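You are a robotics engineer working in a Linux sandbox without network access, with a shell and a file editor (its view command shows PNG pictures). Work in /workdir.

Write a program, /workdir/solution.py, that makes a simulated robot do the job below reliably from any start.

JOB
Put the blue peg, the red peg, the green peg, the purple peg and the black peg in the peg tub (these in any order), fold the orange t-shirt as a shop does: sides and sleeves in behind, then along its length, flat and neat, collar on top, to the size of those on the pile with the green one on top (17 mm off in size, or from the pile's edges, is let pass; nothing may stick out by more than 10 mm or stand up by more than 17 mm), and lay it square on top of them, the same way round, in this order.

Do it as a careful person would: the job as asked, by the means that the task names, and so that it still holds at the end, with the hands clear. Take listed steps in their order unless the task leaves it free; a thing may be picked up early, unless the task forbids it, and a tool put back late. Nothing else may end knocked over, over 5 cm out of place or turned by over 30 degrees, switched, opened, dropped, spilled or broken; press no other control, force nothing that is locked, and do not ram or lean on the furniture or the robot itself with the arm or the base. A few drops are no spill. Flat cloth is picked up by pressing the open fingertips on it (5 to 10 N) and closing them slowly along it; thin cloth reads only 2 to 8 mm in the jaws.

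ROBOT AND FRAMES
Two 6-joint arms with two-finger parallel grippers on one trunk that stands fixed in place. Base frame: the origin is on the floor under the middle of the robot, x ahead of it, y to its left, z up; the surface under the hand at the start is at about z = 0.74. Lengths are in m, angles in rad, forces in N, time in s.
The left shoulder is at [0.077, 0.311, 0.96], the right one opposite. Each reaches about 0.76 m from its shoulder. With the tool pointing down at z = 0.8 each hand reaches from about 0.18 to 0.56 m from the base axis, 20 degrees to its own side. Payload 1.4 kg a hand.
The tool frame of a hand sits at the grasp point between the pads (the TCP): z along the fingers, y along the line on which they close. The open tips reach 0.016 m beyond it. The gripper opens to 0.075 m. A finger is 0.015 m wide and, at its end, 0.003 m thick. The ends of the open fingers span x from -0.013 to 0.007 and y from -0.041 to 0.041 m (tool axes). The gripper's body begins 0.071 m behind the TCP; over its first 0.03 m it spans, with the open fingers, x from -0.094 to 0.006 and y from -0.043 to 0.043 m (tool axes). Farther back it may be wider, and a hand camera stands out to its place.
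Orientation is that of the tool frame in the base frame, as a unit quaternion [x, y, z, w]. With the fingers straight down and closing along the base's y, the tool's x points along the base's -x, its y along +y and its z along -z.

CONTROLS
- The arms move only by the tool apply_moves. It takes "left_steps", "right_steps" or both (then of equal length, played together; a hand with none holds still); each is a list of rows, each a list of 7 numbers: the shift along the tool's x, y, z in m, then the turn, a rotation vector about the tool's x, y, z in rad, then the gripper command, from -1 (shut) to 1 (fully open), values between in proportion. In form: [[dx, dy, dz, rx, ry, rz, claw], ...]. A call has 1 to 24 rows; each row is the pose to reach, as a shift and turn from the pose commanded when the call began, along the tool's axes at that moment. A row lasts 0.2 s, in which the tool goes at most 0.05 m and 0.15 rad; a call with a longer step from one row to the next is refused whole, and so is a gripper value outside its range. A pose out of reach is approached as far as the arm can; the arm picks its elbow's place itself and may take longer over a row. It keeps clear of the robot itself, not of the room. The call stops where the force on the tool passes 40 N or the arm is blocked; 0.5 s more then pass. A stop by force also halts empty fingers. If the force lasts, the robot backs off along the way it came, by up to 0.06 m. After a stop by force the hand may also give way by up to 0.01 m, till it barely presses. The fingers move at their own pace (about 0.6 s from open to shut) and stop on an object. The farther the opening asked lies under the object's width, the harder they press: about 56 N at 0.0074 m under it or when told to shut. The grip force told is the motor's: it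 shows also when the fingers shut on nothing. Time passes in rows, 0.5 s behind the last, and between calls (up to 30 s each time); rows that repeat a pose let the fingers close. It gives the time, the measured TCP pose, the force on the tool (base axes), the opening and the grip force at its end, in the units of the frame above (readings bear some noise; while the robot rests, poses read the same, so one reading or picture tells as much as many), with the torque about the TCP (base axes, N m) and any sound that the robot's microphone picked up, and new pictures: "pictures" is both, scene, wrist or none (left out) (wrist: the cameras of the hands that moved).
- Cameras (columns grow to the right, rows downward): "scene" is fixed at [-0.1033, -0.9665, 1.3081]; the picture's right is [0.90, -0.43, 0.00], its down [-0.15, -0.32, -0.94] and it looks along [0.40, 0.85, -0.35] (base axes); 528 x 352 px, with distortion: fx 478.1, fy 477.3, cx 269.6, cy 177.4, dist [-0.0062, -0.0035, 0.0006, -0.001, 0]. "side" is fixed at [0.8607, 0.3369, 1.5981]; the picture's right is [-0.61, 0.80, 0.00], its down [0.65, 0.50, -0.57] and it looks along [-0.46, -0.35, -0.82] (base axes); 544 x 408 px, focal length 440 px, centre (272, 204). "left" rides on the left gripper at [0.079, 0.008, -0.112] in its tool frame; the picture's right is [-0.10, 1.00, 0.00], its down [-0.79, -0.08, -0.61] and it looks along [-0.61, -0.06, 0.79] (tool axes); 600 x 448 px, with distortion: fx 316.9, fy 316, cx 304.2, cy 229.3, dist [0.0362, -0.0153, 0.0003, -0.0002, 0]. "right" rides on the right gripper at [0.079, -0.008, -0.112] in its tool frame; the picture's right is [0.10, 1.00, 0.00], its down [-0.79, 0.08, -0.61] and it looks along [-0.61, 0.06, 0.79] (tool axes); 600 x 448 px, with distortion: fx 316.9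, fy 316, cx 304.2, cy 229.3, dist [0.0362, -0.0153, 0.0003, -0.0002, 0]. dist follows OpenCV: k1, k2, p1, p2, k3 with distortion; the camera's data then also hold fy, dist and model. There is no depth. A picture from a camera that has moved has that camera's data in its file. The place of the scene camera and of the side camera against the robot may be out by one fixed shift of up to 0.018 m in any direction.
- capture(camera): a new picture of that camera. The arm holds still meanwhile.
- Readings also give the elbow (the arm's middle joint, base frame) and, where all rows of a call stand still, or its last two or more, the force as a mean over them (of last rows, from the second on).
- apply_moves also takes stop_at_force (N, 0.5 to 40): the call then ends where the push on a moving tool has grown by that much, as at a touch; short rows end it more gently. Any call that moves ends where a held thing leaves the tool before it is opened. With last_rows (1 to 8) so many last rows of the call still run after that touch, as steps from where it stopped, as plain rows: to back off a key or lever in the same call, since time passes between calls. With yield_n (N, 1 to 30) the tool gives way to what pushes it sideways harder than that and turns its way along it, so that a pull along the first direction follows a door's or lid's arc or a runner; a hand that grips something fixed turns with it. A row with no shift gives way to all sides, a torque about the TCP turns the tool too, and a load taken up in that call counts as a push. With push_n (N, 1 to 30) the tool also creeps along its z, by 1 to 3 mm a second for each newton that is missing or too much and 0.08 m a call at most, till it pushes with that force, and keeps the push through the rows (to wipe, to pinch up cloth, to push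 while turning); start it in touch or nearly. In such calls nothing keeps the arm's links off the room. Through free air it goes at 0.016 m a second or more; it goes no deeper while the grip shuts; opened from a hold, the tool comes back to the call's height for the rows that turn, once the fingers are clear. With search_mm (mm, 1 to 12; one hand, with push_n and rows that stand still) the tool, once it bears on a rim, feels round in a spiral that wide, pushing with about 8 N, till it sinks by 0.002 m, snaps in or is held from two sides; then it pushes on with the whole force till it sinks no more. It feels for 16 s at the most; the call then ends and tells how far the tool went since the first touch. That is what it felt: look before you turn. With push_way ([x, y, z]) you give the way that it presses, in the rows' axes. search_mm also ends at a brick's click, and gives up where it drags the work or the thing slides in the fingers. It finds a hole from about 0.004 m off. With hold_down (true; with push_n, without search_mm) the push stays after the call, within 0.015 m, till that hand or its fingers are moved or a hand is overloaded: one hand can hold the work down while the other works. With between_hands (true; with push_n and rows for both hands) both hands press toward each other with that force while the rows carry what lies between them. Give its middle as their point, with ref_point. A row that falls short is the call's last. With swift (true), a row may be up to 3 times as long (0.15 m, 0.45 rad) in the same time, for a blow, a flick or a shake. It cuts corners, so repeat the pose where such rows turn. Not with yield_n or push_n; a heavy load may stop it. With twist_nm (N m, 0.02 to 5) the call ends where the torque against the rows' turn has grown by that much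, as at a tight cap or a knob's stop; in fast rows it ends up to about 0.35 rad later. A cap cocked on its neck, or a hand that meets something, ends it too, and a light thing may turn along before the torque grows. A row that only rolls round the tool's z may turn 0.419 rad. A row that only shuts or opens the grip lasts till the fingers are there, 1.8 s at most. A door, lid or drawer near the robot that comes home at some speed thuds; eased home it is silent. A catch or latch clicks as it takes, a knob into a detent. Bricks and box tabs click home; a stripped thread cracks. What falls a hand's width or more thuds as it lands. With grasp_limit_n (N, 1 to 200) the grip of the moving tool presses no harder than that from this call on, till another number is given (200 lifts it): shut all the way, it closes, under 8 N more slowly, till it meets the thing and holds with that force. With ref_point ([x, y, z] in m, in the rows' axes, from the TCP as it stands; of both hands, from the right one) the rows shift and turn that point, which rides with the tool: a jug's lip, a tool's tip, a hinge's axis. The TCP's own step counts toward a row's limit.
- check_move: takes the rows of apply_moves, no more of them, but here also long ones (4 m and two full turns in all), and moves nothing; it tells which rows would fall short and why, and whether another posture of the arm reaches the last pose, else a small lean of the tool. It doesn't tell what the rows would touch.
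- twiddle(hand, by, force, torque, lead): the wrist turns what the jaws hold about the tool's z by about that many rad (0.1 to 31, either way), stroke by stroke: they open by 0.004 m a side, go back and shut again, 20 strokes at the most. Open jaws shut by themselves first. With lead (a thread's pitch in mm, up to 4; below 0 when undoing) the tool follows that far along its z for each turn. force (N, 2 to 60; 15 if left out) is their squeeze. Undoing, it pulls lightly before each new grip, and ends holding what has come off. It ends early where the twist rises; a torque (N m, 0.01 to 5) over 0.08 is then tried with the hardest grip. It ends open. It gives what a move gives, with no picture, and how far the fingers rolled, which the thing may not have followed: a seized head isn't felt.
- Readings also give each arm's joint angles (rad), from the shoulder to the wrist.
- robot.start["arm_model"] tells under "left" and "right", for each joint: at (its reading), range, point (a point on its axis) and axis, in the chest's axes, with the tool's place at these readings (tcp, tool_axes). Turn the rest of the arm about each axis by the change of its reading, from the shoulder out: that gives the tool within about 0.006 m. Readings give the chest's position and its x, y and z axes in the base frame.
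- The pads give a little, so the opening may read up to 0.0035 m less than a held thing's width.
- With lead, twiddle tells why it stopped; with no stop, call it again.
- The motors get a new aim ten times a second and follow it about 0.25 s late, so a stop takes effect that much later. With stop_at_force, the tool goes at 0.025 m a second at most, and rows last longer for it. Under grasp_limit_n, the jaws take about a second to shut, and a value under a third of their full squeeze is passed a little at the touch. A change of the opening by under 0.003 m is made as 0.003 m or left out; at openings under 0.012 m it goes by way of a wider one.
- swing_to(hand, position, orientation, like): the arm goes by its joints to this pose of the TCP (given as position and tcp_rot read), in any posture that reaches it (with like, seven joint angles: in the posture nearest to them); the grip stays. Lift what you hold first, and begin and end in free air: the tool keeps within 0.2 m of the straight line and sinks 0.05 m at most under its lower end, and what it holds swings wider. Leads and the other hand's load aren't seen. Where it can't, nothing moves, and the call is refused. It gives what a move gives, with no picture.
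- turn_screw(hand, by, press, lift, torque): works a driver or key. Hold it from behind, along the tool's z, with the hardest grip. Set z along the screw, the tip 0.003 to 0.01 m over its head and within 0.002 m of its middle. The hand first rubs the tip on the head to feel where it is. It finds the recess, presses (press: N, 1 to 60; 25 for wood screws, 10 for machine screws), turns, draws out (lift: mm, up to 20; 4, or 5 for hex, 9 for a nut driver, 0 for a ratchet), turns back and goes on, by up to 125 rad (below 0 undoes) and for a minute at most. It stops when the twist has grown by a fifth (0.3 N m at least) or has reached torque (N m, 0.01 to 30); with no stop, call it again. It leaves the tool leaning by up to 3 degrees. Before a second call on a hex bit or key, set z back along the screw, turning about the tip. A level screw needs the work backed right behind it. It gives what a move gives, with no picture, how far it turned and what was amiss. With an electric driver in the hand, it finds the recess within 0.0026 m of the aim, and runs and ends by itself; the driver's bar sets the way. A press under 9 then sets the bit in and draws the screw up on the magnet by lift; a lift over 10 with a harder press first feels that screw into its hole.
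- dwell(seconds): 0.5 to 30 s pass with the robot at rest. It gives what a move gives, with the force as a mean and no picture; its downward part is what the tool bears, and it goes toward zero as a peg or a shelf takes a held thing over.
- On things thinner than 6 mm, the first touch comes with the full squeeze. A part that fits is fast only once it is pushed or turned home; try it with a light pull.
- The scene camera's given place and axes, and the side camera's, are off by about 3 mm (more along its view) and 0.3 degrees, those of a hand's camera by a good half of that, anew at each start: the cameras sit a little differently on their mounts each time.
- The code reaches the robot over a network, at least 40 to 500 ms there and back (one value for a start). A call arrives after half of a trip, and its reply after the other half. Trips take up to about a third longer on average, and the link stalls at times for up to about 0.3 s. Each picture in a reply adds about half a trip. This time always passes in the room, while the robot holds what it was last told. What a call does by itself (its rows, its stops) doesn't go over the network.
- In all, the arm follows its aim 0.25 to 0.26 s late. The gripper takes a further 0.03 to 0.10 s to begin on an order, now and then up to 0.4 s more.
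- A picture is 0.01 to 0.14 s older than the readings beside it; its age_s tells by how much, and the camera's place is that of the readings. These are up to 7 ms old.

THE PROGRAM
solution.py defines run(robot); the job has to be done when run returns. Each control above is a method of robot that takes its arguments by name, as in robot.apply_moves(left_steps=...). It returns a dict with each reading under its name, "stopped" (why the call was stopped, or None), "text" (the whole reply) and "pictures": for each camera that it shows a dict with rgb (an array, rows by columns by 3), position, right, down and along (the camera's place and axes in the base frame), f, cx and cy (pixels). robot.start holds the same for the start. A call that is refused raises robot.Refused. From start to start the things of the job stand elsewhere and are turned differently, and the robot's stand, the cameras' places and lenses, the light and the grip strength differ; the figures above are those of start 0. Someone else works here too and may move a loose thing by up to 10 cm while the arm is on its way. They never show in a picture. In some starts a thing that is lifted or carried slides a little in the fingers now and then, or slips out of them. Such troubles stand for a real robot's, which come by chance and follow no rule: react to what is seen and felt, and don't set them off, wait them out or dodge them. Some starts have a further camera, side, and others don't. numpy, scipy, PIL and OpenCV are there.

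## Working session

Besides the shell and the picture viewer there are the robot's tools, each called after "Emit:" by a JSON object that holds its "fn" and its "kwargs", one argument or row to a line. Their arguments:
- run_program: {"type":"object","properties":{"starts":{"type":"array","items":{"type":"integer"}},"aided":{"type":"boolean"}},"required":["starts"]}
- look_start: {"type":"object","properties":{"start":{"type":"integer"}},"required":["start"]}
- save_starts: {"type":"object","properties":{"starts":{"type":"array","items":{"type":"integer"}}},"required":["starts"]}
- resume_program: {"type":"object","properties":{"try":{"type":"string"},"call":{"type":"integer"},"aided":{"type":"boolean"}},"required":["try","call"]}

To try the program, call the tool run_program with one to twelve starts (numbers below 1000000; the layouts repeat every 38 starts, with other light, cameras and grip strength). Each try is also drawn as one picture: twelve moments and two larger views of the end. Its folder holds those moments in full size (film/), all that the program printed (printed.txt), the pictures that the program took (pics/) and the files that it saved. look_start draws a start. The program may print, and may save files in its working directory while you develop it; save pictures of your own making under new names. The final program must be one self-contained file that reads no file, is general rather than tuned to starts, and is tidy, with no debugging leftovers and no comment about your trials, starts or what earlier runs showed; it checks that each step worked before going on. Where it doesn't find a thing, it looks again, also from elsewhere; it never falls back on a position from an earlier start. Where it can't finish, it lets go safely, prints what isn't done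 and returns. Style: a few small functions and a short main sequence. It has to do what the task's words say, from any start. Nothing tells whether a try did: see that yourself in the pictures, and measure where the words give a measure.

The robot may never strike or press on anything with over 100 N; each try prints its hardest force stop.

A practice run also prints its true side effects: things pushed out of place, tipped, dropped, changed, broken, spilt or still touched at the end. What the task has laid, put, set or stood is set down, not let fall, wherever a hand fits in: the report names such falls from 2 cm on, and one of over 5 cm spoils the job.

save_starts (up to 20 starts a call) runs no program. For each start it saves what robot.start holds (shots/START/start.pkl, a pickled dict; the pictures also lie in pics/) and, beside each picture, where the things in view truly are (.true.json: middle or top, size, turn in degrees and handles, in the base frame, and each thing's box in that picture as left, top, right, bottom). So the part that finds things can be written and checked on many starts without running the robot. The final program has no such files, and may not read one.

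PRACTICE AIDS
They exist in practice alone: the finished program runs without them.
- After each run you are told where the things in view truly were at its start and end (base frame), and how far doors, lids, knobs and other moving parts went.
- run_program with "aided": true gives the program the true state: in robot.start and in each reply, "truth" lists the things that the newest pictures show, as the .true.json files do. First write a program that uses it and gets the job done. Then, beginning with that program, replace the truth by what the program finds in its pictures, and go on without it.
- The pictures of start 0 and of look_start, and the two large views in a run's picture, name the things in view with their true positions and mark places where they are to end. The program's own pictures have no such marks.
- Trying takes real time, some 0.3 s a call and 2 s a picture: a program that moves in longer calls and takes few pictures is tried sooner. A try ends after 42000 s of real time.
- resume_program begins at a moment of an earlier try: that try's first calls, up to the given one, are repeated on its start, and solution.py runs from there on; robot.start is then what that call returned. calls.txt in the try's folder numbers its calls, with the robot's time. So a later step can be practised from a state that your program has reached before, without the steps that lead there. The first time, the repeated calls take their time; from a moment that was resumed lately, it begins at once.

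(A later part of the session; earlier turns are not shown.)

```bash
cd /workdir && cat src/c_pegs.py
```

```text
# ---------------------------------------------------------------- finding the things

def find_shirt(rig):
    """The pose of the open shirt; its outline also serves to calibrate both arms."""
    pics = []
    for place, yaw in (((0.42, -0.25), 90), ((0.45, -0.25), -70), ((0.45, 0.0), 70), ((0.55, -0.5), -90)):
        pics.append(rig.overlook(rig.right, place, 0.4, rad(yaw)))
        shirt, score = match_shirt(pics)
        if score > 0.55 and len(pics) > 1:
            break
    if score < 0.45:
        raise Failed("the orange t-shirt was not found")
    rig.obstacles["beyond the table"] = (0.5, shirt[1] + 1.22, 0), (2.0, 1.0), 2.0
    views = {rig.right: ((0.0, -0.12, 0.3, -80), (0.32, -0.22, 0.23, -10), (0.36, 0.15, 0.28, 30), (0.03, 0.12, 0.24, 50)),
             rig.left: ((0.22, 0.05, 0.4, -90), (0.03, 0.14, 0.23, -60), (0.32, 0.2, 0.24, -40), (0.25, 0.15, 0.35, 20),
                        (0.03, 0.1, 0.3, -130))}
    for arm in (rig.right, rig.left):
        pics = [pic for pic in pics if pic.arm is arm]
        pics += [rig.overlook(arm, placed(shirt, (u, v)), height, rad(yaw)) for u, v, height, yaw in views[arm]]
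        fitted, error = fit_shirt(pics, shirt, arm)
        note(rig, "found", arm.name, fitted, "err", error, "offs", np.degrees(arm.errors[:6]), arm.errors[6:9], arm.errors[12:])
        shirt = fitted if arm is rig.right else shirt
        rig.park(arm)
    return shirt


def search(rig, arm, name, see, places):
    """Looks over one place after another, and then again from another side, till a thing is seen."""
    for yaw, place in product((90, -30), places):
        found = see(rig.overlook(arm, place, 0.4, rad(yaw) * np.sign(arm.bearing(place) + 0.3)))
        if found is not None:
            return found
    raise Failed(f"the {name} was not found")


# ---------------------------------------------------------------- the pegs

COLOURS = ["blue", "red", "green", "purple", "black"]
SLOTS = [(-0.02, 0), (0.02, 0), (-0.015, 1), (0.015, 1), (0.0, 2)]      # off the tub's middle, and the layer
LEFT = [(0.08, 0.35), (0.3, 0.36), (0.08, 0.5), (0.08, 0.15), (0.33, 0.52), (0.33, 0.15)]     # places to search, from the hem


def cheapest(options, fits, what):
    """The cheapest of some (cost, position, orientation) that fits."""
    for _, p, R in sorted(options, key=lambda o: o[0]):
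        if fits(p, R):
            return p, R
    raise Failed(f"{what} is out of reach")


def mouth(p, R):
    """The place over the tub's rim from which the hand goes down to p."""
    return at(p, RIM + 0.02) - 0.008 * at(R[:, 2], 0)


def tub_pose(arm, tub, slot, axis=None):
    """The hand's pose for setting a peg, whose axis in the hand is given, down in a slot of the tub."""
    fingers = np.array([[x, y * (0.016 + 0.28 * s), -s] for s in np.arange(0, 0.09, 0.01) for x in (0.009, -0.01 - 0.9 * s) for y in (-1, 1)])
    options, out = [], arm.bearing(tub)
    for turn, tilt in product(rad(np.arange(-40, 41, 10)), rad(np.arange(0, 56, 5))):
        R = pointing(out + turn, tilt)
        slant = 0.0 if axis is None else abs(R[2] @ axis)
        ends = np.outer([-1, 1], R[:, 0] * PEG[0] / 2 / np.linalg.norm(R[:2, 0]))
        for along, share, lift in product((0, 0.007, 0.014), (1, 0.7), (0, 0.008, 0.016, 0.03)):
            p = placed((*tub[:2], out + turn), (along, share * slot[0]), TABLE + 0.009 + 0.015 * slot[1] + slant * PEG[0] / 2 + lift)
            low = p + fingers @ R.T
            room = 0.058 - np.abs(local(tub, np.vstack([low[low[:, 2] < RIM], p + ends, mouth(p, R) + ends]))).max()
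            if room > 0.003:
                options.append((lift + 0.03 * slant + 0.01 * abs(tilt - 0.3) + 0.005 * abs(turn) + 0.02 * (1 - share)
                                + 3 * max(0.013 - room, 0), p, R))
    return cheapest(options, lambda p, R: arm.reaches(p, R) and arm.reaches(mouth(p, R), R), "the tub")


def peg_pose(arm, peg, tilt):
    """The hand's pose for taking a peg across its width, with about the given tilt."""
    options = [(abs(t - tilt) + 2 * abs(side) + 0.1 * abs(wrap(yaw - arm.bearing(peg))), at(peg, TABLE + 0.005 + 0.004 * abs(t)), pointing(yaw, t, side))
               for yaw, t, side in product((peg[2], peg[2] + np.pi), rad(np.arange(-35, 41, 5)), rad(np.arange(-30, 31, 10)))]
    return cheapest(options, lambda p, R: arm.reaches(p, R) and arm.reaches(p + 0.024 * UP, R), "a peg")


def take_peg(rig, arm, colour, peg, tilt):
    """Takes a peg after a close look; gives its axis in the hand, or None if it is not held."""
    for _ in range(3):
        R = peg_pose(arm, peg, tilt)[1]
        before, peg = peg, see_peg(rig.overlook(arm, peg, 0.235, angle(-R[:, 0])), colour)
        note(rig, colour, before, peg)
        if peg is None:
            return None
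        if np.linalg.norm(peg[:2] - before[:2]) < 0.02:
            break
    p, R = peg_pose(arm, peg, tilt)
    rig.go(arm, p + 0.024 * UP, R, 0.046)
    rig.settle(arm, within=0.003)
    arm.line(p, pace=0.008).stay().stay(4, gap=0.0)
    rig.play()
    note(rig, "grip", arm=arm)
    arm.line(arm.goal()[0] + 0.025 * UP).line(arm.above(*arm.goal()))
    rig.play()
    return R.T @ heading(peg[2]) if 0.01 < arm.opening < 0.03 else None


def see_tub_again(rig, arm, tub, places):
    """The tub's pose from close by."""
    for _ in range(3):
        before, tub = tub, see_tub(rig.overlook(arm, tub, 0.27, arm.bearing(tub)))
        note(rig, "tub", before, tub, arm=arm)
        if tub is None:
            tub = search(rig, arm, "peg tub", see_tub, [before, *places])
        rig.obstacles["tub"] = tub, TUB, RIM
        if np.linalg.norm(tub[:2] - before[:2]) < 0.025:
            break
    return tub


def put_peg(rig, arm, slot, axis, places):
    """Sets the held peg down in the tub; tells whether it stayed in the hand till then."""
    for attempt in range(3):
        tub = see_tub_again(rig, arm, rig.obstacles["tub"][0], places)
        p, R = tub_pose(arm, tub, (slot[0] / (1 + attempt), slot[1]), axis)
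        if arm.opening < 0.01:
            return False
        arm.swing(arm.above(p, R), R).line(mouth(p, R))
        if rig.settle(arm, within=0.003):
            arm.line(p, pace=0.012).stay()
            rig.play()
        note(rig, "down", p, arm=arm)
        held, inside = arm.opening > 0.01, np.linalg.norm(arm.pose()[0] - p) < 0.022 + 0.008 * attempt
        if inside:
            arm.stay(3, gap=max(arm.opening, 0.015) + 0.009)
        arm.line(mouth(p, R), R, pace=0.02).line(arm.above(p, R))
        rig.play()
        if inside:
            return held
    raise Failed("a peg could not be lowered into the tub")


def clear_pegs(rig, shirt):
    """Puts every peg that lies on the table in the tub."""
    arm, places = rig.left, placed(shirt, LEFT)
    rig.obstacles["tub"] = search(rig, arm, "peg tub", see_tub, places[1:]), TUB, RIM
    left, known, tries = set(COLOURS), {}, dict.fromkeys(COLOURS, 0)

    def see_pegs(pic):
        seen = {colour: see_peg(pic, colour) for colour in COLOURS}
        known.update({c: peg for c, peg in seen.items() if peg is not None and np.abs(local(rig.obstacles["tub"][0], peg)).max() > 0.065})
        return known or None

    while left:
        if not known:
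            search(rig, arm, " and the ".join(f"{colour} peg" for colour in left), see_pegs, places)
        left |= set(known)
        tub, slot = rig.obstacles["tub"][0], SLOTS[-len(left)]
        colour = min(known, key=lambda c: (tries[c], np.linalg.norm(known[c][:2] - tub[:2])))
        tries[colour] += 1
        if tries[colour] > 5:
            raise Failed(f"not in the tub: {', '.join(left)}")
        axis = take_peg(rig, arm, colour, known.pop(colour), np.arccos(-tub_pose(arm, tub, slot)[1][2, 2]) / tries[colour])
        if axis is not None and put_peg(rig, arm, slot, axis, places):
            left.remove(colour)
        arm.gap = OPEN
        if not left:
            see_pegs(rig.overlook(arm, tub, 0.4, -np.pi / 2))
            left = set(known)
    rig.park(arm)
```

```bash
cd /workdir && cat src/c_cloth.py
```

```text
# ---------------------------------------------------------------- handling cloth

P = dict(gap=0.028, out=0.004, dip=4, press=4.0, lay=15, hem_c=0.010, tip_c=0.006, peak=0.7,
         hem_line=0.089, tip_line=0.092, hem_u=0.02, lgap=0.032, lout=0.005, high=0.26, lend=0.42, inset=0.022, ltilt=25,
         cgap=0.055, cout=0.006, cside=35, beyond=0.03, ctilt=0)
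PACKET = np.array([0.229, 0.189])
PILE_TOP = TABLE + 0.042


def stance(arm, p, yaw, side=0, tilt=0, least=-25):
    """The hand's orientation nearest to a wanted one (in degrees) with which it reaches a place and the air above it."""
    options = [(abs(t - tilt - 1) + 2 * abs(turn) + 1.5 * abs(lean), t, turn, lean)
               for t, turn, lean in product(range(least, 56, 5), (0, -12, 12, -25, 25), (0, -10, 10, -20, 20, -35, 35))]
    for _, t, turn, lean in sorted(options):
        R = pointing(yaw + rad(turn), rad(t), rad(side + lean))
        if arm.reaches(p, R) and arm.reaches(p + 0.02 * UP - 0.02 * R[:, 2], R):
            return R
    raise Failed(f"the place {np.round(p[:2], 2)} is out of reach")


def together(hands, pace=0.02):
    """Plans straight lines for both hands that keep step with each other."""
    starts = {arm: arm.goal() for arm in hands}
    count = int(max(np.linalg.norm(hands[arm][0] - starts[arm][0]) for arm in hands) / pace) + 1
    for arm, (p, R) in hands.items():
        for s in np.arange(1, count + 1) / count:
            arm.step(starts[arm][0] + s * (p - starts[arm][0]), blend(starts[arm][1], R, s))


def hover(rig, arm, p, R):
    """A picture from just above a place that the hand is going to touch."""
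    rig.go(arm, p + 0.03 * UP - 0.03 * R[:, 2], R, OPEN)
    return rig.look(arm)


def outermost(pic, guess, outward, within, z=CLOTH):
    """The point of the shirt's outline near a guess that lies farthest out."""
    points = pic.ground(pic.cloth, z)
    points = points[np.linalg.norm(points[:, :2] - guess[:2], axis=1) < within]
    if len(points) < 10:
        raise Failed("the shirt's edge is not where it should be")
    return points[np.argsort(points @ outward)[-3:]].mean(0)


def touch(rig, hands, gap, press):
    """Sets the open fingertips of one hand or both down and presses them on."""
    for arm, (p, R) in hands.items():
        if np.linalg.norm(arm.goal()[0] - p) > 0.12:
            rig.go(arm, p + 0.03 * UP - 0.02 * R[:, 2], R, gap)
    for arm, (p, R) in hands.items():
        arm.line(p + 0.016 * UP, R, gap, pace=0.02)
    rig.settle(*hands)
    for arm, (p, R) in hands.items():
        arm.line(p, pace=0.008).stay(press=press)
    rig.play()
    for arm in hands:
        note(rig, "touch", arm=arm, snap=True)


def pinch(rig, hands, inward, gap, out):
    """Pinches edges up: one fingertip goes on the table beside the edge, and closes on the other, which holds the cloth."""
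    across = {arm: at(R[:, 1], 0) * np.sign(R[:, 1] @ inward) for arm, (_, R) in hands.items()}
    inner = {arm: at(edge, TABLE + 0.001) + (gap - out) * across[arm] for arm, (edge, _) in hands.items()}
    touch(rig, {arm: (inner[arm] - gap / 2 * across[arm], hands[arm][1]) for arm in hands}, gap, P["press"])
    for i, width in enumerate([*np.linspace(gap, 0.013, int((gap - 0.013) / 0.007) + 2)[1:], 0, 0, 0]):
        for arm in hands:
            arm.step(inner[arm] - max(width / 2, 0.002) * across[arm], hands[arm][1], width, P["press"] * (1 - 0.1 * (i % 2)))
    rig.play()
    for arm in hands:
        note(rig, "shut", arm=arm, snap=True)
    return holding(*hands)


def holding(*arms):
    return all(0.001 < arm.opening < 0.015 for arm in arms)


def let_go(rig, arms, onward, gap=0.02, sweep=0.025):
    """Opens the fingers and strokes what they held flat."""
    for arm in arms:
        p = arm.goal()[0]
        arm.line(p + 0.004 * onward, gap=gap).line(p + 0.008 * onward).line(p + sweep * onward + 0.006 * UP, pace=0.01)
        arm.line(p + (sweep + 0.005) * onward + 0.04 * UP)
    rig.play()


def slide(rig, p, yaw, shift):
    """Presses the open fingertips on the cloth and slides it over the table."""
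    arm = rig.right
    R = stance(arm, max(p, p + shift, key=arm.span), yaw)
    touch(rig, {arm: (p, R)}, OPEN, 3.0)
    arm.line(p + shift, press=3.0, pace=0.012).stay(press=2.5).line(p + shift + 0.03 * UP)
    rig.play()


# ---------------------------------------------------------------- the shirt

def find_pile(rig, places):
    """The pose of the pile's top shirt."""
    pile = search(rig, rig.right, "pile with the green t-shirt", see_pile, places)[0]
    pile = (see_pile(rig.overlook(rig.right, pile, 0.4, pile[2] - np.pi / 2)) or [pile])[0]
    rig.obstacles["pile"] = pile, PACKET, PILE_TOP
    note(rig, "pile", pile)
    return pile


def refit_shirt(rig, shirt, beyond=-1.0):
    """The shirt's pose from two new pictures."""
    pics = [rig.overlook(rig.right, placed(shirt, (0.22, v)), 0.4, rad(yaw)) for v, yaw in ((0.1, 90), (0.0, -80))]
    fitted = fit_shirt(pics, match_shirt(pics)[0] if beyond < -0.3 else shirt, beyond=beyond)[0]
    note(rig, "refit", fitted, fitted - shirt, pics=pics[:1])
    return fitted


def bring_near(rig, shirt, edge, beyond):
    """Slides the shirt, which lies open left of `beyond`, till its hem and sleeves are within easy reach."""
    rim = np.vstack([np.linspace(a, b, 8) for a, b in zip(OUTLINE, np.roll(OUTLINE, -1, 0))])
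    rim = placed(shirt, np.c_[rim[:, 0], np.maximum(rim[:, 1], beyond)])
    tips = placed(shirt, [(0.32, 0.25), (0.32, max(-0.25, beyond))])
    hem = min(rim[:, 0])

    def room(shift):
        return min(box_distance(rim + shift, *rig.obstacles[name]).min() for name in ("pile", "tub") if name in rig.obstacles)

    def cost(shift):
        far = max(rig.right.span(tip + shift) for tip in tips)
        return (max(far, 0.63 if beyond < -0.3 else 0.66) + 0.2 * np.linalg.norm(shift) + 0.01 * shift.any()
                + 3 * max(min(edge + 0.01, hem) - hem - shift[0], 0.245 - hem - shift[0], 0) + 3 * max(min(0.04, room(0)) - room(shift), 0))

    shift = min((np.array([x, y, 0]) / 100 for x, y in product(range(-12, 10), range(-14, 7))), key=cost)
    note(rig, "pull", shift, "edge", edge, "room", room(0), room(shift), "far", [round(rig.right.span(t + shift), 3) for t in tips])
    if not shift.any():
        return shirt
    lead = np.clip(local((0, 0, shirt[2]), 0.15 * shift / np.linalg.norm(shift)), (-1, beyond + 0.13), 1)
    slide(rig, placed(shirt, lead + (0.2, 0), CLOTH), shirt[2], shift)
    return refit_shirt(rig, shirt + shift, beyond + 0.05)


def fold_corner(rig, shirt, side, corner, guess, outward, shift, line, slack, height):
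    """Lays a corner of the shirt over a fold line that runs along it."""
    arm = rig.right
    inward = -side * heading(shirt[2] + np.pi / 2)
    seen = placed(shirt, np.multiply(guess, [1, side]), CLOTH)
    for attempt in range(3):
        pic = hover(rig, arm, seen, stance(arm, seen + 0.015 * inward, shirt[2], -side * P["dip"]))
        seen = outermost(pic, seen, heading(shirt[2] + side * outward), 0.07)
        note(rig, "corner off", local(shirt, seen) - corner * [1, side])
        place = seen + shift * heading(shirt[2])
        R = stance(arm, place + 0.012 * inward, shirt[2], -side * P["dip"])
        if pinch(rig, {arm: (place, R)}, inward, P["gap"], P["out"]):
            break
    else:
        raise Failed("a corner of the shirt could not be pinched")
    start = arm.goal()[0]
    held = corner[1] + P["out"] - P["gap"]
    end = placed(shirt, (corner[0] + shift, side * (2 * line - held + slack)), TABLE + height)
    R1 = stance(arm, end, shirt[2], side * P["lay"])
    for a in np.linspace(0, np.pi, int(np.linalg.norm(end - start) / 0.015) + 2)[1:]:
        share = 0.3 * (1 - np.cos(a)) + 0.4 * a / np.pi
        arm.line(start + share * (end - start) + P["peak"] * (held - line) * np.sin(a) * UP, blend(R, R1, share))
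    done = rig.play() and holding(arm)
    note(rig, "laid", done, arm=arm, snap=True)
    let_go(rig, [arm], inward)
    return done


STATIONS = np.array([0.04, 0.13, 0.22, 0.31, 0.39])


def widths(pics, shirt, side):
    """How far the outline lies from the middle line on one side, at some distances from the hem."""
    points = cloth_points(pics, shirt) * [1, side]
    near = [points[(np.abs(points[:, 0] - u) < 0.025) & (points[:, 1] > 0.03), 1] for u in STATIONS]
    return np.array([np.median(v) if len(v) else np.nan for v in near])


def see_strip(rig, guess):
    """The pose (middle of the hem, heading to the collar) of the shirt with its sides folded, and its widths."""
    pics = [rig.overlook(rig.right, placed(guess, (0.22, 0)), 0.38, guess[2] + np.pi / 2)]
    a, b = widths(pics, guess, -1), widths(pics, guess, 1)
    ok = np.isfinite(a + b)
    slope, middle = np.polyfit(STATIONS[ok], ((b - a) / 2)[ok], 1)
    points = cloth_points(pics, guess)
    hem = np.median(points[(points[:, 0] < 0.04) & (np.abs(points[:, 1]) < 0.06), 0])
    note(rig, "strip", a, b, "hem", hem, pics=pics)
    return np.r_[placed(guess, (hem, middle))[:2], guess[2] + slope], a + b


def fold_sides(rig, shirt, edge):
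    for side, beyond in ((-1, -1.0), (1, -0.09)):
        shirt = bring_near(rig, refit_shirt(rig, shirt, beyond + 0.05), edge, beyond)
        fold_corner(rig, shirt, side, HALF[0], HALF[0], rad(135), P["hem_u"], P["hem_line"], P["hem_c"], 0.012)
        fold_corner(rig, shirt, side, HALF[3], (0.315, 0.245), rad(76), -0.003, P["tip_line"], P["tip_c"], 0.012 if side < 0 else 0.02)
    return see_strip(rig, shirt)


def fold_length(rig, strip, width, edge):
    """Lifts the hem with both hands, which draws the shirt nearer, and lays it on the shoulders."""
    reach = max(edge + 0.03, 0.28) + 0.2
    shift = min((np.array([0, y, 0]) for y in np.arange(0, 0.2, 0.01)),
                key=lambda w: max(rig.left.span((reach, strip[1] + w[1] + 0.07)), 0.64) + 0.1 * w[1])
    note(rig, "left by", shift)
    if shift[1] > 0.015:
        slide(rig, placed(strip, (0.19, 0), CLOTH), strip[2] + np.pi / 2, shift)
        strip, width = see_strip(rig, strip + shift)
    ahead, sides = heading(strip[2]), {rig.left: 1, rig.right: -1}
    half = np.nan_to_num(width[0], nan=0.185) / 2 - P["inset"]

    def facing(arm, p, lean):
        return stance(arm, p, strip[2] - sides[arm] * np.pi / 2, sides[arm] * lean, P["ltilt"], P["ltilt"])

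    for attempt in range(3):
        hands = {}
        for arm, side in sides.items():
            guess = placed(strip, (0, side * half), CLOTH)
            R = facing(arm, guess + 0.012 * ahead, P["dip"])
            seen = outermost(hover(rig, arm, guess + 0.012 * ahead, R), guess, -ahead, 0.025)
            hands[arm] = placed(strip, (local(strip, seen)[0], side * half)), R
            note(rig, "hem seen", arm.name, local(strip, seen))
        if pinch(rig, hands, ahead, P["lgap"], P["lout"]):
            break
    else:
        raise Failed("the hem could not be pinched")
    starts = {arm: arm.goal()[0] for arm in sides}

    def carry(*ways):
        for u, z, lean in ways:
            ends = {arm: starts[arm] + u * ahead + z * UP for arm in sides}
            together({arm: (p, facing(arm, p, lean)) for arm, p in ends.items()})
        return rig.play() and holding(*sides)

    high = P["high"]
    done = carry((0.02, 0.1, 10), (0.0, high, 15))
    for arm in sides:
        note(rig, "up", done, arm=arm, snap=True)
    done = carry((0.03, 0.17, 5), (0.1, 0.13, 0), (0.15, 0.07, -10))
    pics = [rig.look(arm) for arm in sides]
    points = cloth_points(pics, strip)
    collar = np.sort(points[np.abs(points[:, 1]) < 0.08, 0])[-3]
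    note(rig, "collar", done, collar, "slid", 0.4536 - collar, pics=pics)
    end = collar - (0.4536 - P["lend"]) - 2 * (P["lgap"] - P["lout"]) + 0.005
    done = carry((end - 0.02, 0.04, -15), (end, 0.025, -15))
    for arm in sides:
        note(rig, "laid", done, arm=arm, snap=True)
    let_go(rig, sides, ahead)
    rig.park(rig.left)
    return see_packet(rig, np.r_[placed(strip, (collar - 0.115, 0))[:2], strip[2]], TABLE)


def see_packet(rig, guess, z):
    pic = rig.overlook(rig.right, guess, 0.36, guess[2] + (np.pi / 2 if z == TABLE else -np.pi / 2))
    pose, size, error = fit_box(pic, pic.cloth[::2], z + np.array([0.004, 0.014]))
    pose[2] = guess[2] + wrap(pose[2] - guess[2], np.pi)
    note(rig, "packet", pose, size, error, pics=[pic])
    return pose, size


def lay_on_pile(rig, packet, size, pile):
    """Lifts the folded shirt by a corner of its fold and lays it over onto the pile along its diagonal."""
    arm = rig.right
    slant, long = np.arctan2(size[1], size[0]), np.hypot(*size)
    inward = heading(packet[2] - slant)
    guess = placed(packet, size * [-0.5, 0.5], CLOTH)
    R = stance(arm, guess + 0.02 * inward, angle(inward) + np.pi / 2, -P["dip"], P["ctilt"])
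    seen = outermost(hover(rig, arm, guess + 0.02 * inward, R), guess, -inward, 0.04, TABLE + 0.006)
    note(rig, "corner", seen - guess)
    if not pinch(rig, {arm: (seen, R)}, inward, P["cgap"], P["cout"]):
        raise Failed("the folded shirt could not be pinched")
    start, hang = arm.goal()[0], long - (P["cgap"] - P["cout"]) - (seen - guess) @ inward
    top = at(start + 0.16 * inward, PILE_TOP + hang + 0.025)
    arm.line(start + 0.03 * UP + 0.005 * inward, pace=0.015).line(top, stance(arm, top, angle(inward) + np.pi / 2, 0, 20), pace=0.02)
    done = rig.play()
    note(rig, "lifted", done, arm=arm, snap=True)
    along = heading(pile[2] + slant)
    end = placed(pile, -size / 2, PILE_TOP + 0.012) + (long - hang) * along
    over = at(end + (hang + P["beyond"] - 0.03) * along, top[2])
    yaw = angle(along) - np.pi / 2
    R0, R1 = stance(arm, over, yaw, 0, 20), stance(arm, end, yaw, P["cside"], P["ctilt"])
    arm.swing(over, R0, pace=0.02).stay(2)
    done = rig.play()
    note(rig, "over", done, arm=arm, snap=True)
    low = at(over, PILE_TOP + hang - 0.02)
    arm.line(low, pace=0.02)
    for share in np.linspace(0, 1, 18)[1:]:
        p = at(low + share * (end - low), end[2] + (low[2] - end[2]) * (1 - share) ** 1.1)
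        arm.line(p, blend(R0, R1, share))
    done = rig.settle(arm)
    note(rig, "down", done, arm=arm, snap=True)
    let_go(rig, [arm], -along, 0.03, 0.05)
    see_packet(rig, pile, PILE_TOP)
```

```bash
cd /workdir && cat dev/harness.py dev/x7.py dev/x5.py
```

```text
# ---------------------------------------------------------------- development harness
import os, pickle, time, traceback
np.set_printoptions(precision=4, suppress=True, linewidth=200)
T0 = time.time()
def say(*a):
    with open('dev.txt', 'a') as f:
        print('[%5.1f|%4.0f]' % (Spy.t, time.time() - T0), *[round(float(x), 4) if isinstance(x, (float, np.floating)) else x for x in a], file=f)
class Spy:
    t = 0.0
    def __init__(s, robot):
        s.r = robot; s.start = robot.start; s.Refused = robot.Refused; s.n = 0; s.log = []; s.truth = robot.start.get('truth'); s.last = robot.start
    def __getattr__(s, name):
        f = getattr(s.r, name)
        def call(**kw):
            r = f(**kw); s.n += 1
            Spy.t = r.get('t', Spy.t); s.truth = r.get('truth', s.truth)
            if 'left_opening' in r: s.last = r
            if r.get('stopped'): say('STOPPED', s.n, r['stopped'][:70])
            s.log.append((name, dict(kw), {k: v for k, v in r.items() if k != 'pictures'}))
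            return r
        return call
def start_no():
    import re
    m = re.search(r'start(\d+)', os.getcwd()); return int(m.group(1)) if m else 0
SNAP = [0]
def ortho(pic, z=0.745, x=(0.12, 0.84), y=(-0.9, 0.15), res=0.0015):
    X, Y = np.meshgrid(np.arange(x[1], x[0], -res), np.arange(y[1], y[0], -res), indexing='ij')
    G = np.stack([X, Y, np.full(X.shape, z)], -1)
    return np.nan_to_num(np.dstack([pic.sample(pic.colour[..., k], G) for k in (2, 1, 0)]) * 215).clip(0, 255).astype(np.uint8)
def keep(im, tag):
    SNAP[0] += 1; cv2.imwrite('s%02d_%s.jpg' % (SNAP[0], tag), im, [1, 93])
def note(rig, tag, *a, arm=None, snap=False, pics=()):
    r = rig.robot
    if arm:
        p, R = arm.pose(); g, G = arm.goal(); h = arm.name
        a += ('err', ((p - g) * 1000).round(1), 'tilt %.0f' % np.degrees(np.arccos(-R[2, 2])), 'Fz', r.last[h + '_contact_force'][2], 'open', arm.opening, 'grip', r.last[h + '_gripper_force'])
    if pics and r.truth:
        a += tuple('top %.3f' % t['top_z'] for t in r.truth if 'orange' in t['name'])
    say('#%d' % r.n, tag, *a)
    if snap: keep(r.capture(camera=arm.name)['pictures'][arm.name]['rgb'][..., ::-1], tag)
    for p in pics: keep((p.colour[..., ::-1] * 215).clip(0, 255).astype(np.uint8), tag)
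def run(robot):
    spy = Spy(robot)
    try:
        experiment(spy)
    except Exception:
        say(traceback.format_exc()[-700:]); print(traceback.format_exc()[-200:])
    finally:
        pickle.dump((robot.start, spy.log), open('log.pkl', 'wb'))
def save(rig, tag, **kw):
    """State for a later resume."""
    arms = {a.name: {k: v for k, v in a.__dict__.items() if k != 'obstacles'} for a in rig.arms}
    pickle.dump((rig.robot.n, arms, rig.obstacles, kw), open(tag + '.pkl', 'wb')); say('saved', tag, 'call', rig.robot.n)
def restore(robot, run, tag):
    n, arms, obstacles, kw = pickle.load(open('/workdir/runs/%s/%s.pkl' % (run, tag), 'rb'))
    rig = Rig.__new__(Rig); rig.robot, rig.obstacles, rig.arms = robot, obstacles, []
    for name in ('left', 'right'):
        a = Arm.__new__(Arm); a.__dict__.update(arms[name]); a.obstacles = obstacles; rig.arms.append(a)
    rig.left, rig.right = rig.arms; robot.n = n
    robot.last = [r for _, _, r in pickle.load(open('/workdir/runs/%s/log.pkl' % run, 'rb'))[1][:n] if 'left_opening' in r][-1]
    return rig, kw

def shove(rig, start, end, offset, z, yaw, press, pace=0.012):
    """Presses the open fingertips on a thing and slides it from one pose to another."""
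    arm = rig.right
    count = int(max(np.linalg.norm(end[:2] - start[:2]) / pace, abs(end[2] - start[2]) / 0.08)) + 2
    poses = np.linspace(start, end, count)
    far = max(placed(start, offset, z), placed(end, offset, z), key=arm.span)
    R = stance(arm, far, yaw) if abs(end[2] - start[2]) < 1 else pointing(yaw)
    touch(rig, {arm: (placed(start, offset, z), R)}, OPEN, press)
    for pose in poses[1:]:
        arm.step(placed(pose, offset, z), rot((pose[2] - start[2]) * UP) @ R, press=press)
    arm.stay(press=press * 0.9); rig.play(); note(rig, 'shoved', arm=arm, snap=True)
    arm.line(arm.goal()[0] + 0.05 * UP); rig.play()

def flip_onto(rig, packet, size, pile):
    ahead, sides = heading(packet[2]), {rig.left: 1, rig.right: -1}
    yaw0 = packet[2] + np.pi
    half = size[1] / 2 - 0.022
    def facing(arm, p, yaw, lean):
        return stance(arm, p, yaw - sides[arm] * np.pi / 2, sides[arm] * lean, 25, 25)
    hands = {}
    for arm, side in sides.items():
        guess = placed(packet, (-size[0] / 2, -side * half), CLOTH)
        R = facing(arm, guess + 0.015 * ahead, yaw0, -4)
        seen = outermost(hover(rig, arm, guess + 0.015 * ahead + 0.01 * UP, R), guess, -ahead, 0.03, TABLE + 0.008)
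        hands[arm] = placed(packet, (local(packet, seen)[0], -side * half)), R
        note(rig, 'fold seen', local(packet, seen))
    say('pinched', pinch(rig, hands, ahead, P['fgap'], 0.008))
    hang = size[0] - (P['fgap'] - 0.008) + 0.005
    def carry(pose, u, z, lean, pace=0.02):
        ends = {arm: placed(pose, (u, side * half), z) for arm, side in sides.items()}
        together({arm: (p, facing(arm, p, wrap(pose[2]), lean)) for arm, p in ends.items()}, pace)
    back = np.r_[packet[:2], yaw0]
    carry(back, size[0] / 2 - 0.035, TABLE + 0.05, -5, 0.012)
    carry(back, 0.02, PILE_TOP + hang + 0.03, 10)
    rig.play()
    for arm in sides: note(rig, 'lifted', arm=arm, snap=True)
    u0, u1 = size[0] / 2 - 0.01, size[0] / 2 - hang
    carry(pile, u0, PILE_TOP + hang + 0.03, 20, 0.015)
    for arm in sides: arm.stay(2)
    carry(pile, u0 - 0.01, PILE_TOP + hang - 0.015, 20, 0.015)
    rig.play()
    for arm in sides: note(rig, 'over', arm=arm, snap=True)
    carry(pile, u0 - 0.07, PILE_TOP + hang * 0.62, 20, 0.015)
    carry(pile, u1 + 0.03, PILE_TOP + 0.05, 25, 0.015)
    carry(pile, u1, PILE_TOP + 0.022, 25, 0.015)
    rig.settle(*sides, within=0.003)
    for arm in sides: note(rig, 'down', arm=arm, snap=True)
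    let_go(rig, sides, -heading(pile[2]), 0.025, 0.04)
    rig.park(rig.left)

def experiment(robot):
    P.update(fgap=0.045)
    rig, S = restore(robot, '013_start35', 'packet'); packet, size, pile = S['packet'], S['size'], S['pile']
    goal = np.array([0.41, -0.02, -np.pi])
    shove(rig, packet, goal, (0, 0), TABLE + 0.015, packet[2] + rad(116), 5.0)
    packet, size = see_packet(rig, np.r_[goal[:2], 0], TABLE); packet[2] += np.pi
    home, work = pile.copy(), np.array([0.42, -0.26, 0.0]); del rig.obstacles['pile']
    shove(rig, pile, work, (-0.02, 0.03), PILE_TOP, pile[2] - rad(20), 5.0)
    pile = find_pile(rig, [work]); save(rig, 'near', packet=packet, size=size, pile=pile, home=home)
    flip_onto(rig, packet, size, pile)
    see_packet(rig, pile, PILE_TOP); save(rig, 'laid', packet=packet, size=size, pile=pile, home=home)
    del rig.obstacles['pile']
    shove(rig, pile, home, (0, 0), PILE_TOP + 0.018, pile[2] - rad(20), 6.0)
    see_packet(rig, home, PILE_TOP)

VAR = {0: {}, 1: dict(cgap=0.04), 2: dict(cgap=0.07), 3: dict(cside=15)}
ORDER = [1, 35, 21, 33, 11, 34, 27, 0, 17, 24, 10, 25]
def experiment(robot):
    k = ORDER.index(start_no() % 38) if start_no() % 38 in ORDER else 0
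    P.update(VAR[k % 4]); P['high'] = (0.26, 0.22, 0.29)[k % 3]; say(VAR[k % 4], P['high'])
    rig = Rig(robot)
    rig.park(rig.left)
    shirt = find_shirt(rig)
    try:
        clear_pegs(rig, shirt)
    except Failed as e:
        say('PEGS FAILED', e); rig.park(rig.left)
    say('pegs done', '#%d' % robot.n)
    pile = find_pile(rig, placed(shirt, [(0.17, -0.42), (0.17, -0.55), (0.0, -0.45), (0.33, -0.45)]))
    edge = table_edge(rig.overlook(rig.right, shirt, 0.35, rad(-80)), shirt)
    strip, width = fold_sides(rig, shirt, edge); save(rig, 'strip', strip=strip, width=width, edge=edge, pile=pile)
    packet, size = fold_length(rig, strip, width, edge); save(rig, 'packet', packet=packet, size=size, edge=edge, pile=pile)
    lay_on_pile(rig, packet, size, pile)
```

```bash
cd /workdir && ls runs && cat runs/014_start35/dev.txt | cut -c1-230 && sed -n '/pegs done/,$p' runs/013_start35/dev.txt | cut -c1-230
```

```text
003_start2
004_start2
005_start12
005_start16
005_start2
005_start24
005_start28
005_start9
006_start112
006_start150
006_start188
006_start226
006_start264
006_start302
006_start340
006_start36
006_start74
007_start10
007_start12
007_start13
007_start16
007_start17
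007_start22
007_start24
007_start26
007_start27
007_start34
007_start6
007_start9
008_start0
008_start1
008_start11
008_start15
008_start17
008_start21
008_start23
008_start27
008_start28
008_start30
008_start33
008_start35
009_start1
010_start1
011_start1
012_start17
013_start0
013_start1
013_start10
013_start11
013_start17
013_start21
013_start24
013_start25
013_start27
013_start33
013_start34
013_start35
014_start35
[415.1|2185] #235 touch err [-5.5  0.4 -7.2] tilt 1 Fz 7.5 open 0.0748 grip 0.1
[424.5|2551] #238 shoved err [-3.9 -1.9 -3. ] tilt 1 Fz 3.7 open 0.0748 grip 0.1
[431.3|2635] #242 packet [ 0.4022 -0.0271  0.1043] [0.2243 0.1854] 0.0013 top 0.779
[440.5|2667] #248 touch err [-5.7  3.5 -3.3] tilt 9 Fz 10.2 open 0.0748 grip 0.0
[448.0|2716] #251 shoved err [-10.6  -1.5  -3.4] tilt 9 Fz 3.1 open 0.0748 grip 0.1
[457.8|2755] #258 pile [ 0.414  -0.2677 -0.0378]
[457.8|2755] saved near call 258
[462.8|2773] #260 fold seen [-0.106  -0.0431]
[465.6|2782] #262 fold seen [-0.1197  0.0663]
[471.3|2914] #267 touch err [1.8 5.6 2.7] tilt 25 Fz 8.7 open 0.0447 grip 0.0
[471.3|2917] #268 touch err [0.1 3.2 6. ] tilt 26 Fz 10.6 open 0.0451 grip 0.9
[474.0|2981] #270 shut err [13.5  5.2  3.6] tilt 26 Fz 3.4 open 0.0051 grip 51.0
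[474.0|2985] #271 shut err [14.8  4.7  7.6] tilt 27 Fz 8.1 open 0.0062 grip 17.7
[474.0|2990] pinched True
[478.6|3089] #273 lifted err [ 0.8  8.2 -0.9] tilt 26 Fz -3.1 open 0.0048 grip 50.8
[478.6|3091] #274 lifted err [ 4.2  3.9 -7.3] tilt 27 Fz -2.9 open 0.0048 grip 51.3
[485.5|3228] #277 over err [0.3 5.3 5.9] tilt 57 Fz 1.6 open 0.0048 grip 50.9
[485.5|3231] #278 over err [ -2.4   5.3 -15.3] tilt 31 Fz 1.3 open 0.0046 grip 51.2
[492.6|3467] #283 down err [2.4 2.8 3.2] tilt 35 Fz 0.8 open 0.0048 grip 51.4
[492.6|3475] #284 down err [-0.2  0.3 -1.4] tilt 36 Fz -0.6 open 0.0046 grip 51.6
[505.7|3590] #290 packet [ 0.398  -0.2485 -0.0048] [0.2237 0.1826] 0.002 top 0.819
[505.7|3590] saved laid call 290
[514.3|3702] #296 touch err [-10.7  -1.   -6.5] tilt 18 Fz 5.3 open 0.075 grip 0.0
[522.1|4002] #299 shoved err [-24.7  16.6  -6.8] tilt 15 Fz 7.8 open 0.0748 grip 0.0
[527.0|4061] #303 packet [ 0.4894 -0.5546  0.0252] [0.2195 0.1788] 0.0018 top 0.816
[250.4| 688] pegs done #120
[255.3| 704] #124 pile [ 0.5142 -0.5913  0.0055]
[274.7| 756] #132 refit [ 0.3173 -0.1878 -0.038 ] [-0.0019  0.0054 -0.008 ] top 0.748
[274.7| 756] #132 pull [0. 0. 0.] edge 0.2902 room 0.0382 0.0382 far [np.float64(0.683), np.float64(0.587)]
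[278.6| 767] #134 corner off [ 0.0093 -0.0094]
[283.7| 795] #139 touch err [-0.4 -1.3  0.9] tilt 4 Fz 7.9 open 0.0284 grip 0.1
[285.8| 882] #141 shut err [ 0.3 -4.6  1.3] tilt 3 Fz 4.8 open 0.0033 grip 8.0
[288.3| 967] #143 laid True err [ 1.3 -2.6  0.1] tilt 15 Fz 1.9 open 0.0031 grip 6.1
[294.1|1036] #147 corner off [-0.0449  0.0211]
[299.9|1140] #152 touch err [  3.  -10.    3.5] tilt 21 Fz 6.7 open 0.0282 grip 0.1
[301.9|1205] #154 shut err [  5.1 -16.4   5.9] tilt 21 Fz 3.6 open 0.0018 grip 51.0
[306.4|1332] #156 laid True err [  4.8 -11.    3.1] tilt 43 Fz 1.5 open 0.0013 grip 50.9
[320.9|1406] #163 refit [ 0.3091 -0.1955 -0.0298] [-0.0082 -0.0077  0.0082] top 0.763
[320.9|1406] #163 pull [0. 0. 0.] edge 0.2902 room 0.0416 0.0416 far [np.float64(0.672), np.float64(0.566)]
[325.5|1417] #165 corner off [ 0.0053 -0.0031]
[331.1|1474] #170 touch err [4.1 5.4 2.4] tilt 4 Fz 8.4 open 0.0279 grip 0.0
[333.1|1535] #172 shut err [ 8.8 11.7  3.8] tilt 4 Fz 3.9 open 0.002 grip 50.5
[335.4|1601] #174 laid True err [10.2 -0.9  0.6] tilt 14 Fz 2.5 open 0.0018 grip 51.5
[341.2|1691] #178 corner off [-0.0373 -0.017 ]
[347.2|1830] #183 touch err [1.4 6.9 9.5] tilt 46 Fz 7.2 open 0.0282 grip 0.4
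[349.3|1892] #185 shut err [ 5.1 15.1  9.4] tilt 48 Fz 4.0 open 0.0009 grip 0.1
[351.8|1945] #188 corner off [-0.053  -0.0114]
[358.6|2115] #193 touch err [4.7 4.5 9.2] tilt 41 Fz 7.1 open 0.0286 grip 0.0
[360.7|2181] #195 shut err [ 8.1 12.2  9. ] tilt 43 Fz 5.3 open 0.0026 grip 5.7
[365.3|2332] #197 laid True err [-2.4  1.2 -7.2] tilt 28 Fz 0.6 open 0.0024 grip 5.3
[371.6|2414] #201 strip [0.0825 0.0865 0.0851 0.0832 0.083 ] [0.0921 0.094  0.0911 0.1008 0.1061] hem -0.0051 top 0.781
[371.6|2414] saved strip call 201
[371.6|2414] #201 left by [0. 0. 0.]
[374.7|2423] #203 hem seen left [0.0034 0.0429]
[377.8|2431] #205 hem seen right [ 0.0035 -0.0659]
[385.2|2576] #211 touch err [ 2.9 -6.8  5.2] tilt 27 Fz 8.1 open 0.0321 grip 0.0
[385.2|2581] #212 touch err [ 2.5 -3.1  4.6] tilt 25 Fz 14.2 open 0.0317 grip 0.3
[387.9|2673] #214 shut err [ -3.3 -10.1   5.9] tilt 26 Fz 5.9 open 0.0044 grip 14.5
[387.9|2681] #215 shut err [ 1.5 -1.2  4.5] tilt 26 Fz 9.3 open 0.0037 grip 50.6
[391.8|2823] #217 up True err [-2.9 -4.4 -4.9] tilt 30 Fz -2.5 open 0.0044 grip 13.5
[391.8|2829] #218 up True err [2.3 3.  3.9] tilt 30 Fz -2.6 open 0.0037 grip 51.1
[395.3|2962] #222 collar True 0.3184 slid 0.1352 top 0.845
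[398.4|3067] #223 laid True err [ -4.1 -16.9  -4.8] tilt 45 Fz -1.1 open 0.0044 grip 13.6
[398.4|3074] #224 laid True err [ 4.9  1.9 12.7] tilt 26 Fz 0.5 open 0.0037 grip 51.2
[407.4|3185] #229 packet [ 0.5213 -0.2093 -0.076 ] [0.2151 0.185 ] 0.0017 top 0.783
[407.4|3185] saved packet call 229
[410.1|3192] #231 corner [-0.0032 -0.0057  0.004 ]
[415.2|3351] #236 touch err [0.5 0.7 3.9] tilt 5 Fz 12.4 open 0.0398 grip 0.1
[417.5|3446] #238 shut err [-0.4 -0.8  4.8] tilt 5 Fz 9.6 open 0.0042 grip 51.2
[422.5|3615] #240 lifted True err [ 14.4 -14.7 -10.6] tilt 42 Fz -2.7 open 0.0042 grip 51.2
[427.5|3732] #242 over True err [  0.4  -0.1 -26.8] tilt 52 Fz 0.4 open 0.0033 grip 50.9
[434.9|3967] #247 down True err [ 0.1 -2.4  2.6] tilt 36 Fz 2.8 open 0.0033 grip 50.9
[439.9|4044] #251 packet [ 0.4939 -0.5895  1.3925] [0.2482 0.1174] 0.0123 top 0.829
```

```bash
cd /workdir && cat dev/fake.py dev/fk.sh dev/replay.py dev/m.py dev/mont.py; ls runs/014_start35
```

```text
"""Kinematic stand-in for the robot, to catch slips in the code before a real try."""
import sys, pickle, json, glob, os, numpy as np
from scipy.spatial.transform import Rotation
src=open('/workdir/solution.py').read(); G={}; exec(compile(src,'solution.py','exec'),G); cv2=G['cv2']
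class Fake:
    class Refused(Exception): pass
    def __init__(s,n):
        s.start=pickle.load(open(f'/workdir/shots/{n%38}/start.pkl','rb')); T={}
        for f in glob.glob(f'/workdir/shots/{n%38}/pics/*.true.json'):
            for t in json.load(open(f))['things']: T[t['name']]=t
        s.T=T; c=np.array(T['orange t-shirt']['own_corners'])[:,:2]; v=(c[1]-c[0])+(c[2]-c[3]); s.sh=np.r_[(c[0]+c[1])/2,G['angle'](v)-np.pi/2]
        s.edge=min(s.sh[0]-0.03,0.29); s.pile=np.r_[s.sh[:2]+[0.18,-0.43],0.1]; s.shape=G['OUTLINE'].copy(); s.holds=0; s.shut=False; s.peg=None
        s.arms={h:G['Arm'](s.start,h,{}) for h in('left','right')}; s.r={k:v for k,v in s.start.items() if k!='pictures'}; s.r['text']=''; s.r['stopped']=None
        s.loc={h:G['Picture'](s.start['pictures'][h],s.arms[h]).mount for h in s.arms}; s.hand={h:np.load(f'/workdir/dev/hand_{h}.npy') for h in s.arms}
    def apply_moves(s,**kw):
        for h,a in s.arms.items():
            rows=kw.get(h+'_steps')
            if rows is None: continue
            assert 1<=len(rows)<=24; p0,R0=a.command; last=np.zeros(3),np.eye(3)
            for r in rows:
                d,R=np.array(r[:3]),G['rot'](r[3:6]); assert np.linalg.norm(d-last[0])<=0.05 and np.linalg.norm(G['rotvec'](last[1].T@R))<=0.15 and -1<=r[6]<=1; last=d,R
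                p,R=p0+R0@d,R0@R; old=a.goal()[0]; q=a.solve(p+R@G['TIP'],R,-0.05); a.aim=a.aim if q is None else q; tip=a.goal()[0]
                if q is None: print('miss',h,p)
                if h=='right':
                    if r[6]==1 and tip[2]<0.745 and old[2]<0.745: s.sh[:2]+=(tip-old)[:2]
                    if s.shut and r[6]>-1: s.released()
                    s.shut=r[6]==-1
                    if s.holds==4 and s.shut and tip[2]>0.93 and not hasattr(s,'slid'): s.slid=1; s.sh[0]-=0.17; s.shape[:,0]=np.maximum(s.shape[:,0],0.22)
                else:
                    if r[6]==-1 and not s.peg and tip[2]<0.77 and s.holds<4: s.peg=min([n for n in s.T if 'tub' not in n and 'peg' in n],key=lambda n:np.linalg.norm(np.array(s.T[n]['centre'])-tip)); s.T.pop(s.peg)
                    if r[6]>-1: s.peg=None
            a.command=p,R; q=np.zeros(7); a.q=a.aim; q[G['JOINTS']]=a.aim-(G['RIG'].__dict__[h].trail*G['DEAD_BAND']+G['RIG'].__dict__[h].bias)
            s.r.update({h+'_joint angles':list(q),h+'_position':list(p),h+'_tcp_rot':list(Rotation.from_matrix(R).as_quat()),h+'_opening':max(0.021 if h=='left' and s.holds<4 else 0.004,(r[6]+1)*0.0375)}); n=len(rows)
            a.q=q[G['JOINTS']]
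        s.r['t']+=0.2*n+0.8
        return dict(s.r)
    def check_move(s,**kw): return dict(text='')
    def released(s):
        s.holds+=1
        if s.holds==2: s.shape[:,1]=np.maximum(s.shape[:,1],-0.093)
        if s.holds==4: s.shape[:,1]=np.minimum(s.shape[:,1],0.093)
        if s.holds==5: s.shape[:,0]=np.maximum(s.shape[:,0],0.22)
        if s.holds==6: s.sh=np.r_[G['placed'](s.pile,(-0.335,0))[:2],s.pile[2]]
    def capture(s,camera):
        d=dict(s.start['pictures'][camera]); a=s.arms[camera]; tip,R=a.chain(a.q)[:2]; c,C=tip+R@s.loc[camera][0],R@s.loc[camera][1]
        d.update(position=c,right=C[:,0],down=C[:,1],along=C[:,2]); pic=G['Picture'](d,a)
        im=np.zeros((448,600,3),np.uint8); im[:]=(110,100,90)
        def poly(pts,col):
            L=(pts-c)@C
            if L[:,2].max()<0.03: return
            pts=np.vstack([np.linspace(p,q,30) for p,q in zip(pts,np.roll(pts,-1,0))]); L=(pts-c)@C; L=L[L[:,2]>0.02]; f=L[:,:2]/L[:,2:]; r2=np.minimum((f**2).sum(1,keepdims=True),2)
            uv=f*(1+pic.dist[0]*r2+pic.dist[1]*r2**2)*pic.K.diagonal()[:2]+pic.K[:2,2]
            cv2.fillPoly(im,[np.int32(np.clip(uv,-9000,9000)*8)],col,cv2.LINE_AA,3)
        B=np.array([[-.5,-.5],[.5,-.5],[.5,.5],[-.5,.5]]); pl=G['placed']
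        poly(pl((s.edge+0.4,-0.2,0),B*[0.8,1.6]),(210,205,195)); poly(pl(s.pile,B*[0.22,0.18],0.772),(80,150,90)); poly(pl(s.pile,B*[0.04,0.05]-[0.04,0],0.78),(220,190,80))
        poly(pl(s.sh,s.shape,0.742 if s.holds<6 else 0.79),(200,100,40))
        for n,t in s.T.items():
            if 'tub' in n:
                for z in np.linspace(0.74,0.8,12): poly(pl((*t.get('top',t.get('centre'))[:2],np.radians(t['yaw'])),B*0.122,z),(190,165,20))
            elif 'peg' in n:
                for z in (0.741,0.748,0.755): poly(pl((*t['centre'][:2],np.radians(t['yaw'])),B*[0.076,0.024],z),dict(blue=(30,70,170),red=(170,30,35),green=(20,120,60),purple=(110,50,150),black=(30,30,30))[n.split()[0]])
        im[s.hand[camera]&(np.arange(448)>170)[:,None]&(np.abs(np.arange(600)-300)<270)]=20; d['rgb']=im
        return {'pictures':{camera:d},'stopped':None}
init=G['Rig'].__init__
def hook(self,robot): init(self,robot); G['RIG']=self
G['Rig'].__init__=hook
P0=dict(G.get('P',{}))
for n in map(int,sys.argv[1:]):
    G.get('P',{}).update(P0)
    d=f'/tmp/fake_start{n}'; os.system(f'rm -rf {d}; mkdir -p {d}'); os.chdir(d); f=Fake(n); G['run'](f); print(n,'t',round(f.r['t']))
python3 dev/fake.py "$@" >/dev/null; for n in "$@"; do echo $n $(tail -n 2 /tmp/fake_start$n/dev.txt | cut -c1-130 | tr '\n' ' '); done
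"""Replays a try's logged replies through its own program, so that its inner values can be looked at."""
import sys, pickle, json, glob, os, numpy as np, cv2
class Done(BaseException): pass
class Replay:
    class Refused(Exception): pass
    def __init__(s, d):
        s.start, s.log = pickle.load(open(d + '/log.pkl', 'rb')); s.i = 0
        s.files = sorted(f for f in glob.glob(d + '/pics/*.png') if not os.path.basename(f).startswith('000'))
    def __getattr__(s, name):
        def call(**kw):
            if s.i >= len(s.log): raise Done
            n, k, r = s.log[s.i]; s.i += 1; assert n == name, (n, name, s.i); r = dict(r)
            if name == 'capture':
                f = s.files.pop(0); data = json.load(open(f[:-4] + '.json')); data['rgb'] = cv2.imread(f)[..., ::-1].copy()
                r['pictures'] = {kw['camera']: data}
            return r
        return call
def prepare(run):
    d = glob.glob('/workdir/runs/' + run)[-1]; G = {}; exec(compile(open(d + '/solution.py').read(), 'sol', 'exec'), G)
    t = '/tmp/rep_' + d.split('_')[-1]; os.system(f'rm -rf {t}; mkdir -p {t}'); os.chdir(t); G['keep'] = lambda *a: None
    return G, Replay(d)
def go(G, robot):
    try: G['run'](robot)
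    except Done: pass
"""m.py run-glob tag-glob cols scale [index...] : montage of saved snaps"""
import sys,glob; sys.path.insert(0,'/workdir/dev'); from mont import mont
F=[];L=[]
for d in sorted(glob.glob('/workdir/runs/'+sys.argv[1])):
    f=sorted(sum([glob.glob(d+'/s*_'+t+'.jpg') for t in sys.argv[2].split(',')],[]))
    if len(sys.argv)>5: f=[f[int(i)] for i in sys.argv[5:] if -len(f)<=int(i)<len(f)]
    F+=f; L+=[d.split('/')[-1].replace('start','')+' '+x.split('/')[-1][:-4] for x in f]
mont(F,int(sys.argv[3]),'/workdir/dev/a.png',float(sys.argv[4]),L)
import sys, cv2, numpy as np
def mont(files, cols, out, scale=1.0, labels=None):
    ims=[]
    for i,f in enumerate(files):
        im=cv2.imread(f) if isinstance(f,str) else f.copy()
        if im is None: continue
        if scale!=1: im=cv2.resize(im,None,fx=scale,fy=scale,interpolation=cv2.INTER_AREA if scale<1 else cv2.INTER_CUBIC)
        lab=labels[i] if labels else (f[-28:] if isinstance(f,str) else str(i))
        cv2.putText(im,lab,(3,14),cv2.FONT_HERSHEY_SIMPLEX,0.45,(0,0,0),3)
        cv2.putText(im,lab,(3,14),cv2.FONT_HERSHEY_SIMPLEX,0.45,(0,255,255),1)
        ims.append(im)
    h=max(i.shape[0] for i in ims); w=max(i.shape[1] for i in ims)
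    rows=(len(ims)+cols-1)//cols
    M=np.zeros((rows*h,cols*w,3),np.uint8)
    for k,im in enumerate(ims):
        r,c=divmod(k,cols); M[r*h:r*h+im.shape[0],c*w:c*w+im.shape[1]]=im
    cv2.imwrite(out,M)
if __name__=='__main__':
    mont(sys.argv[4:],int(sys.argv[2]),sys.argv[1],float(sys.argv[3]))
calls.txt
dev.txt
film
film.png
laid.pkl
log.pkl
near.pkl
pics
printed.txt
s01_touch.jpg
s02_shoved.jpg
s03_packet.jpg
s04_touch.jpg
s05_shoved.jpg
s06_touch.jpg
s07_touch.jpg
s08_shut.jpg
s09_shut.jpg
s10_lifted.jpg
s11_lifted.jpg
s12_over.jpg
s13_over.jpg
s14_down.jpg
s15_down.jpg
s16_packet.jpg
s17_touch.jpg
s18_shoved.jpg
s19_packet.jpg
solution.py
```

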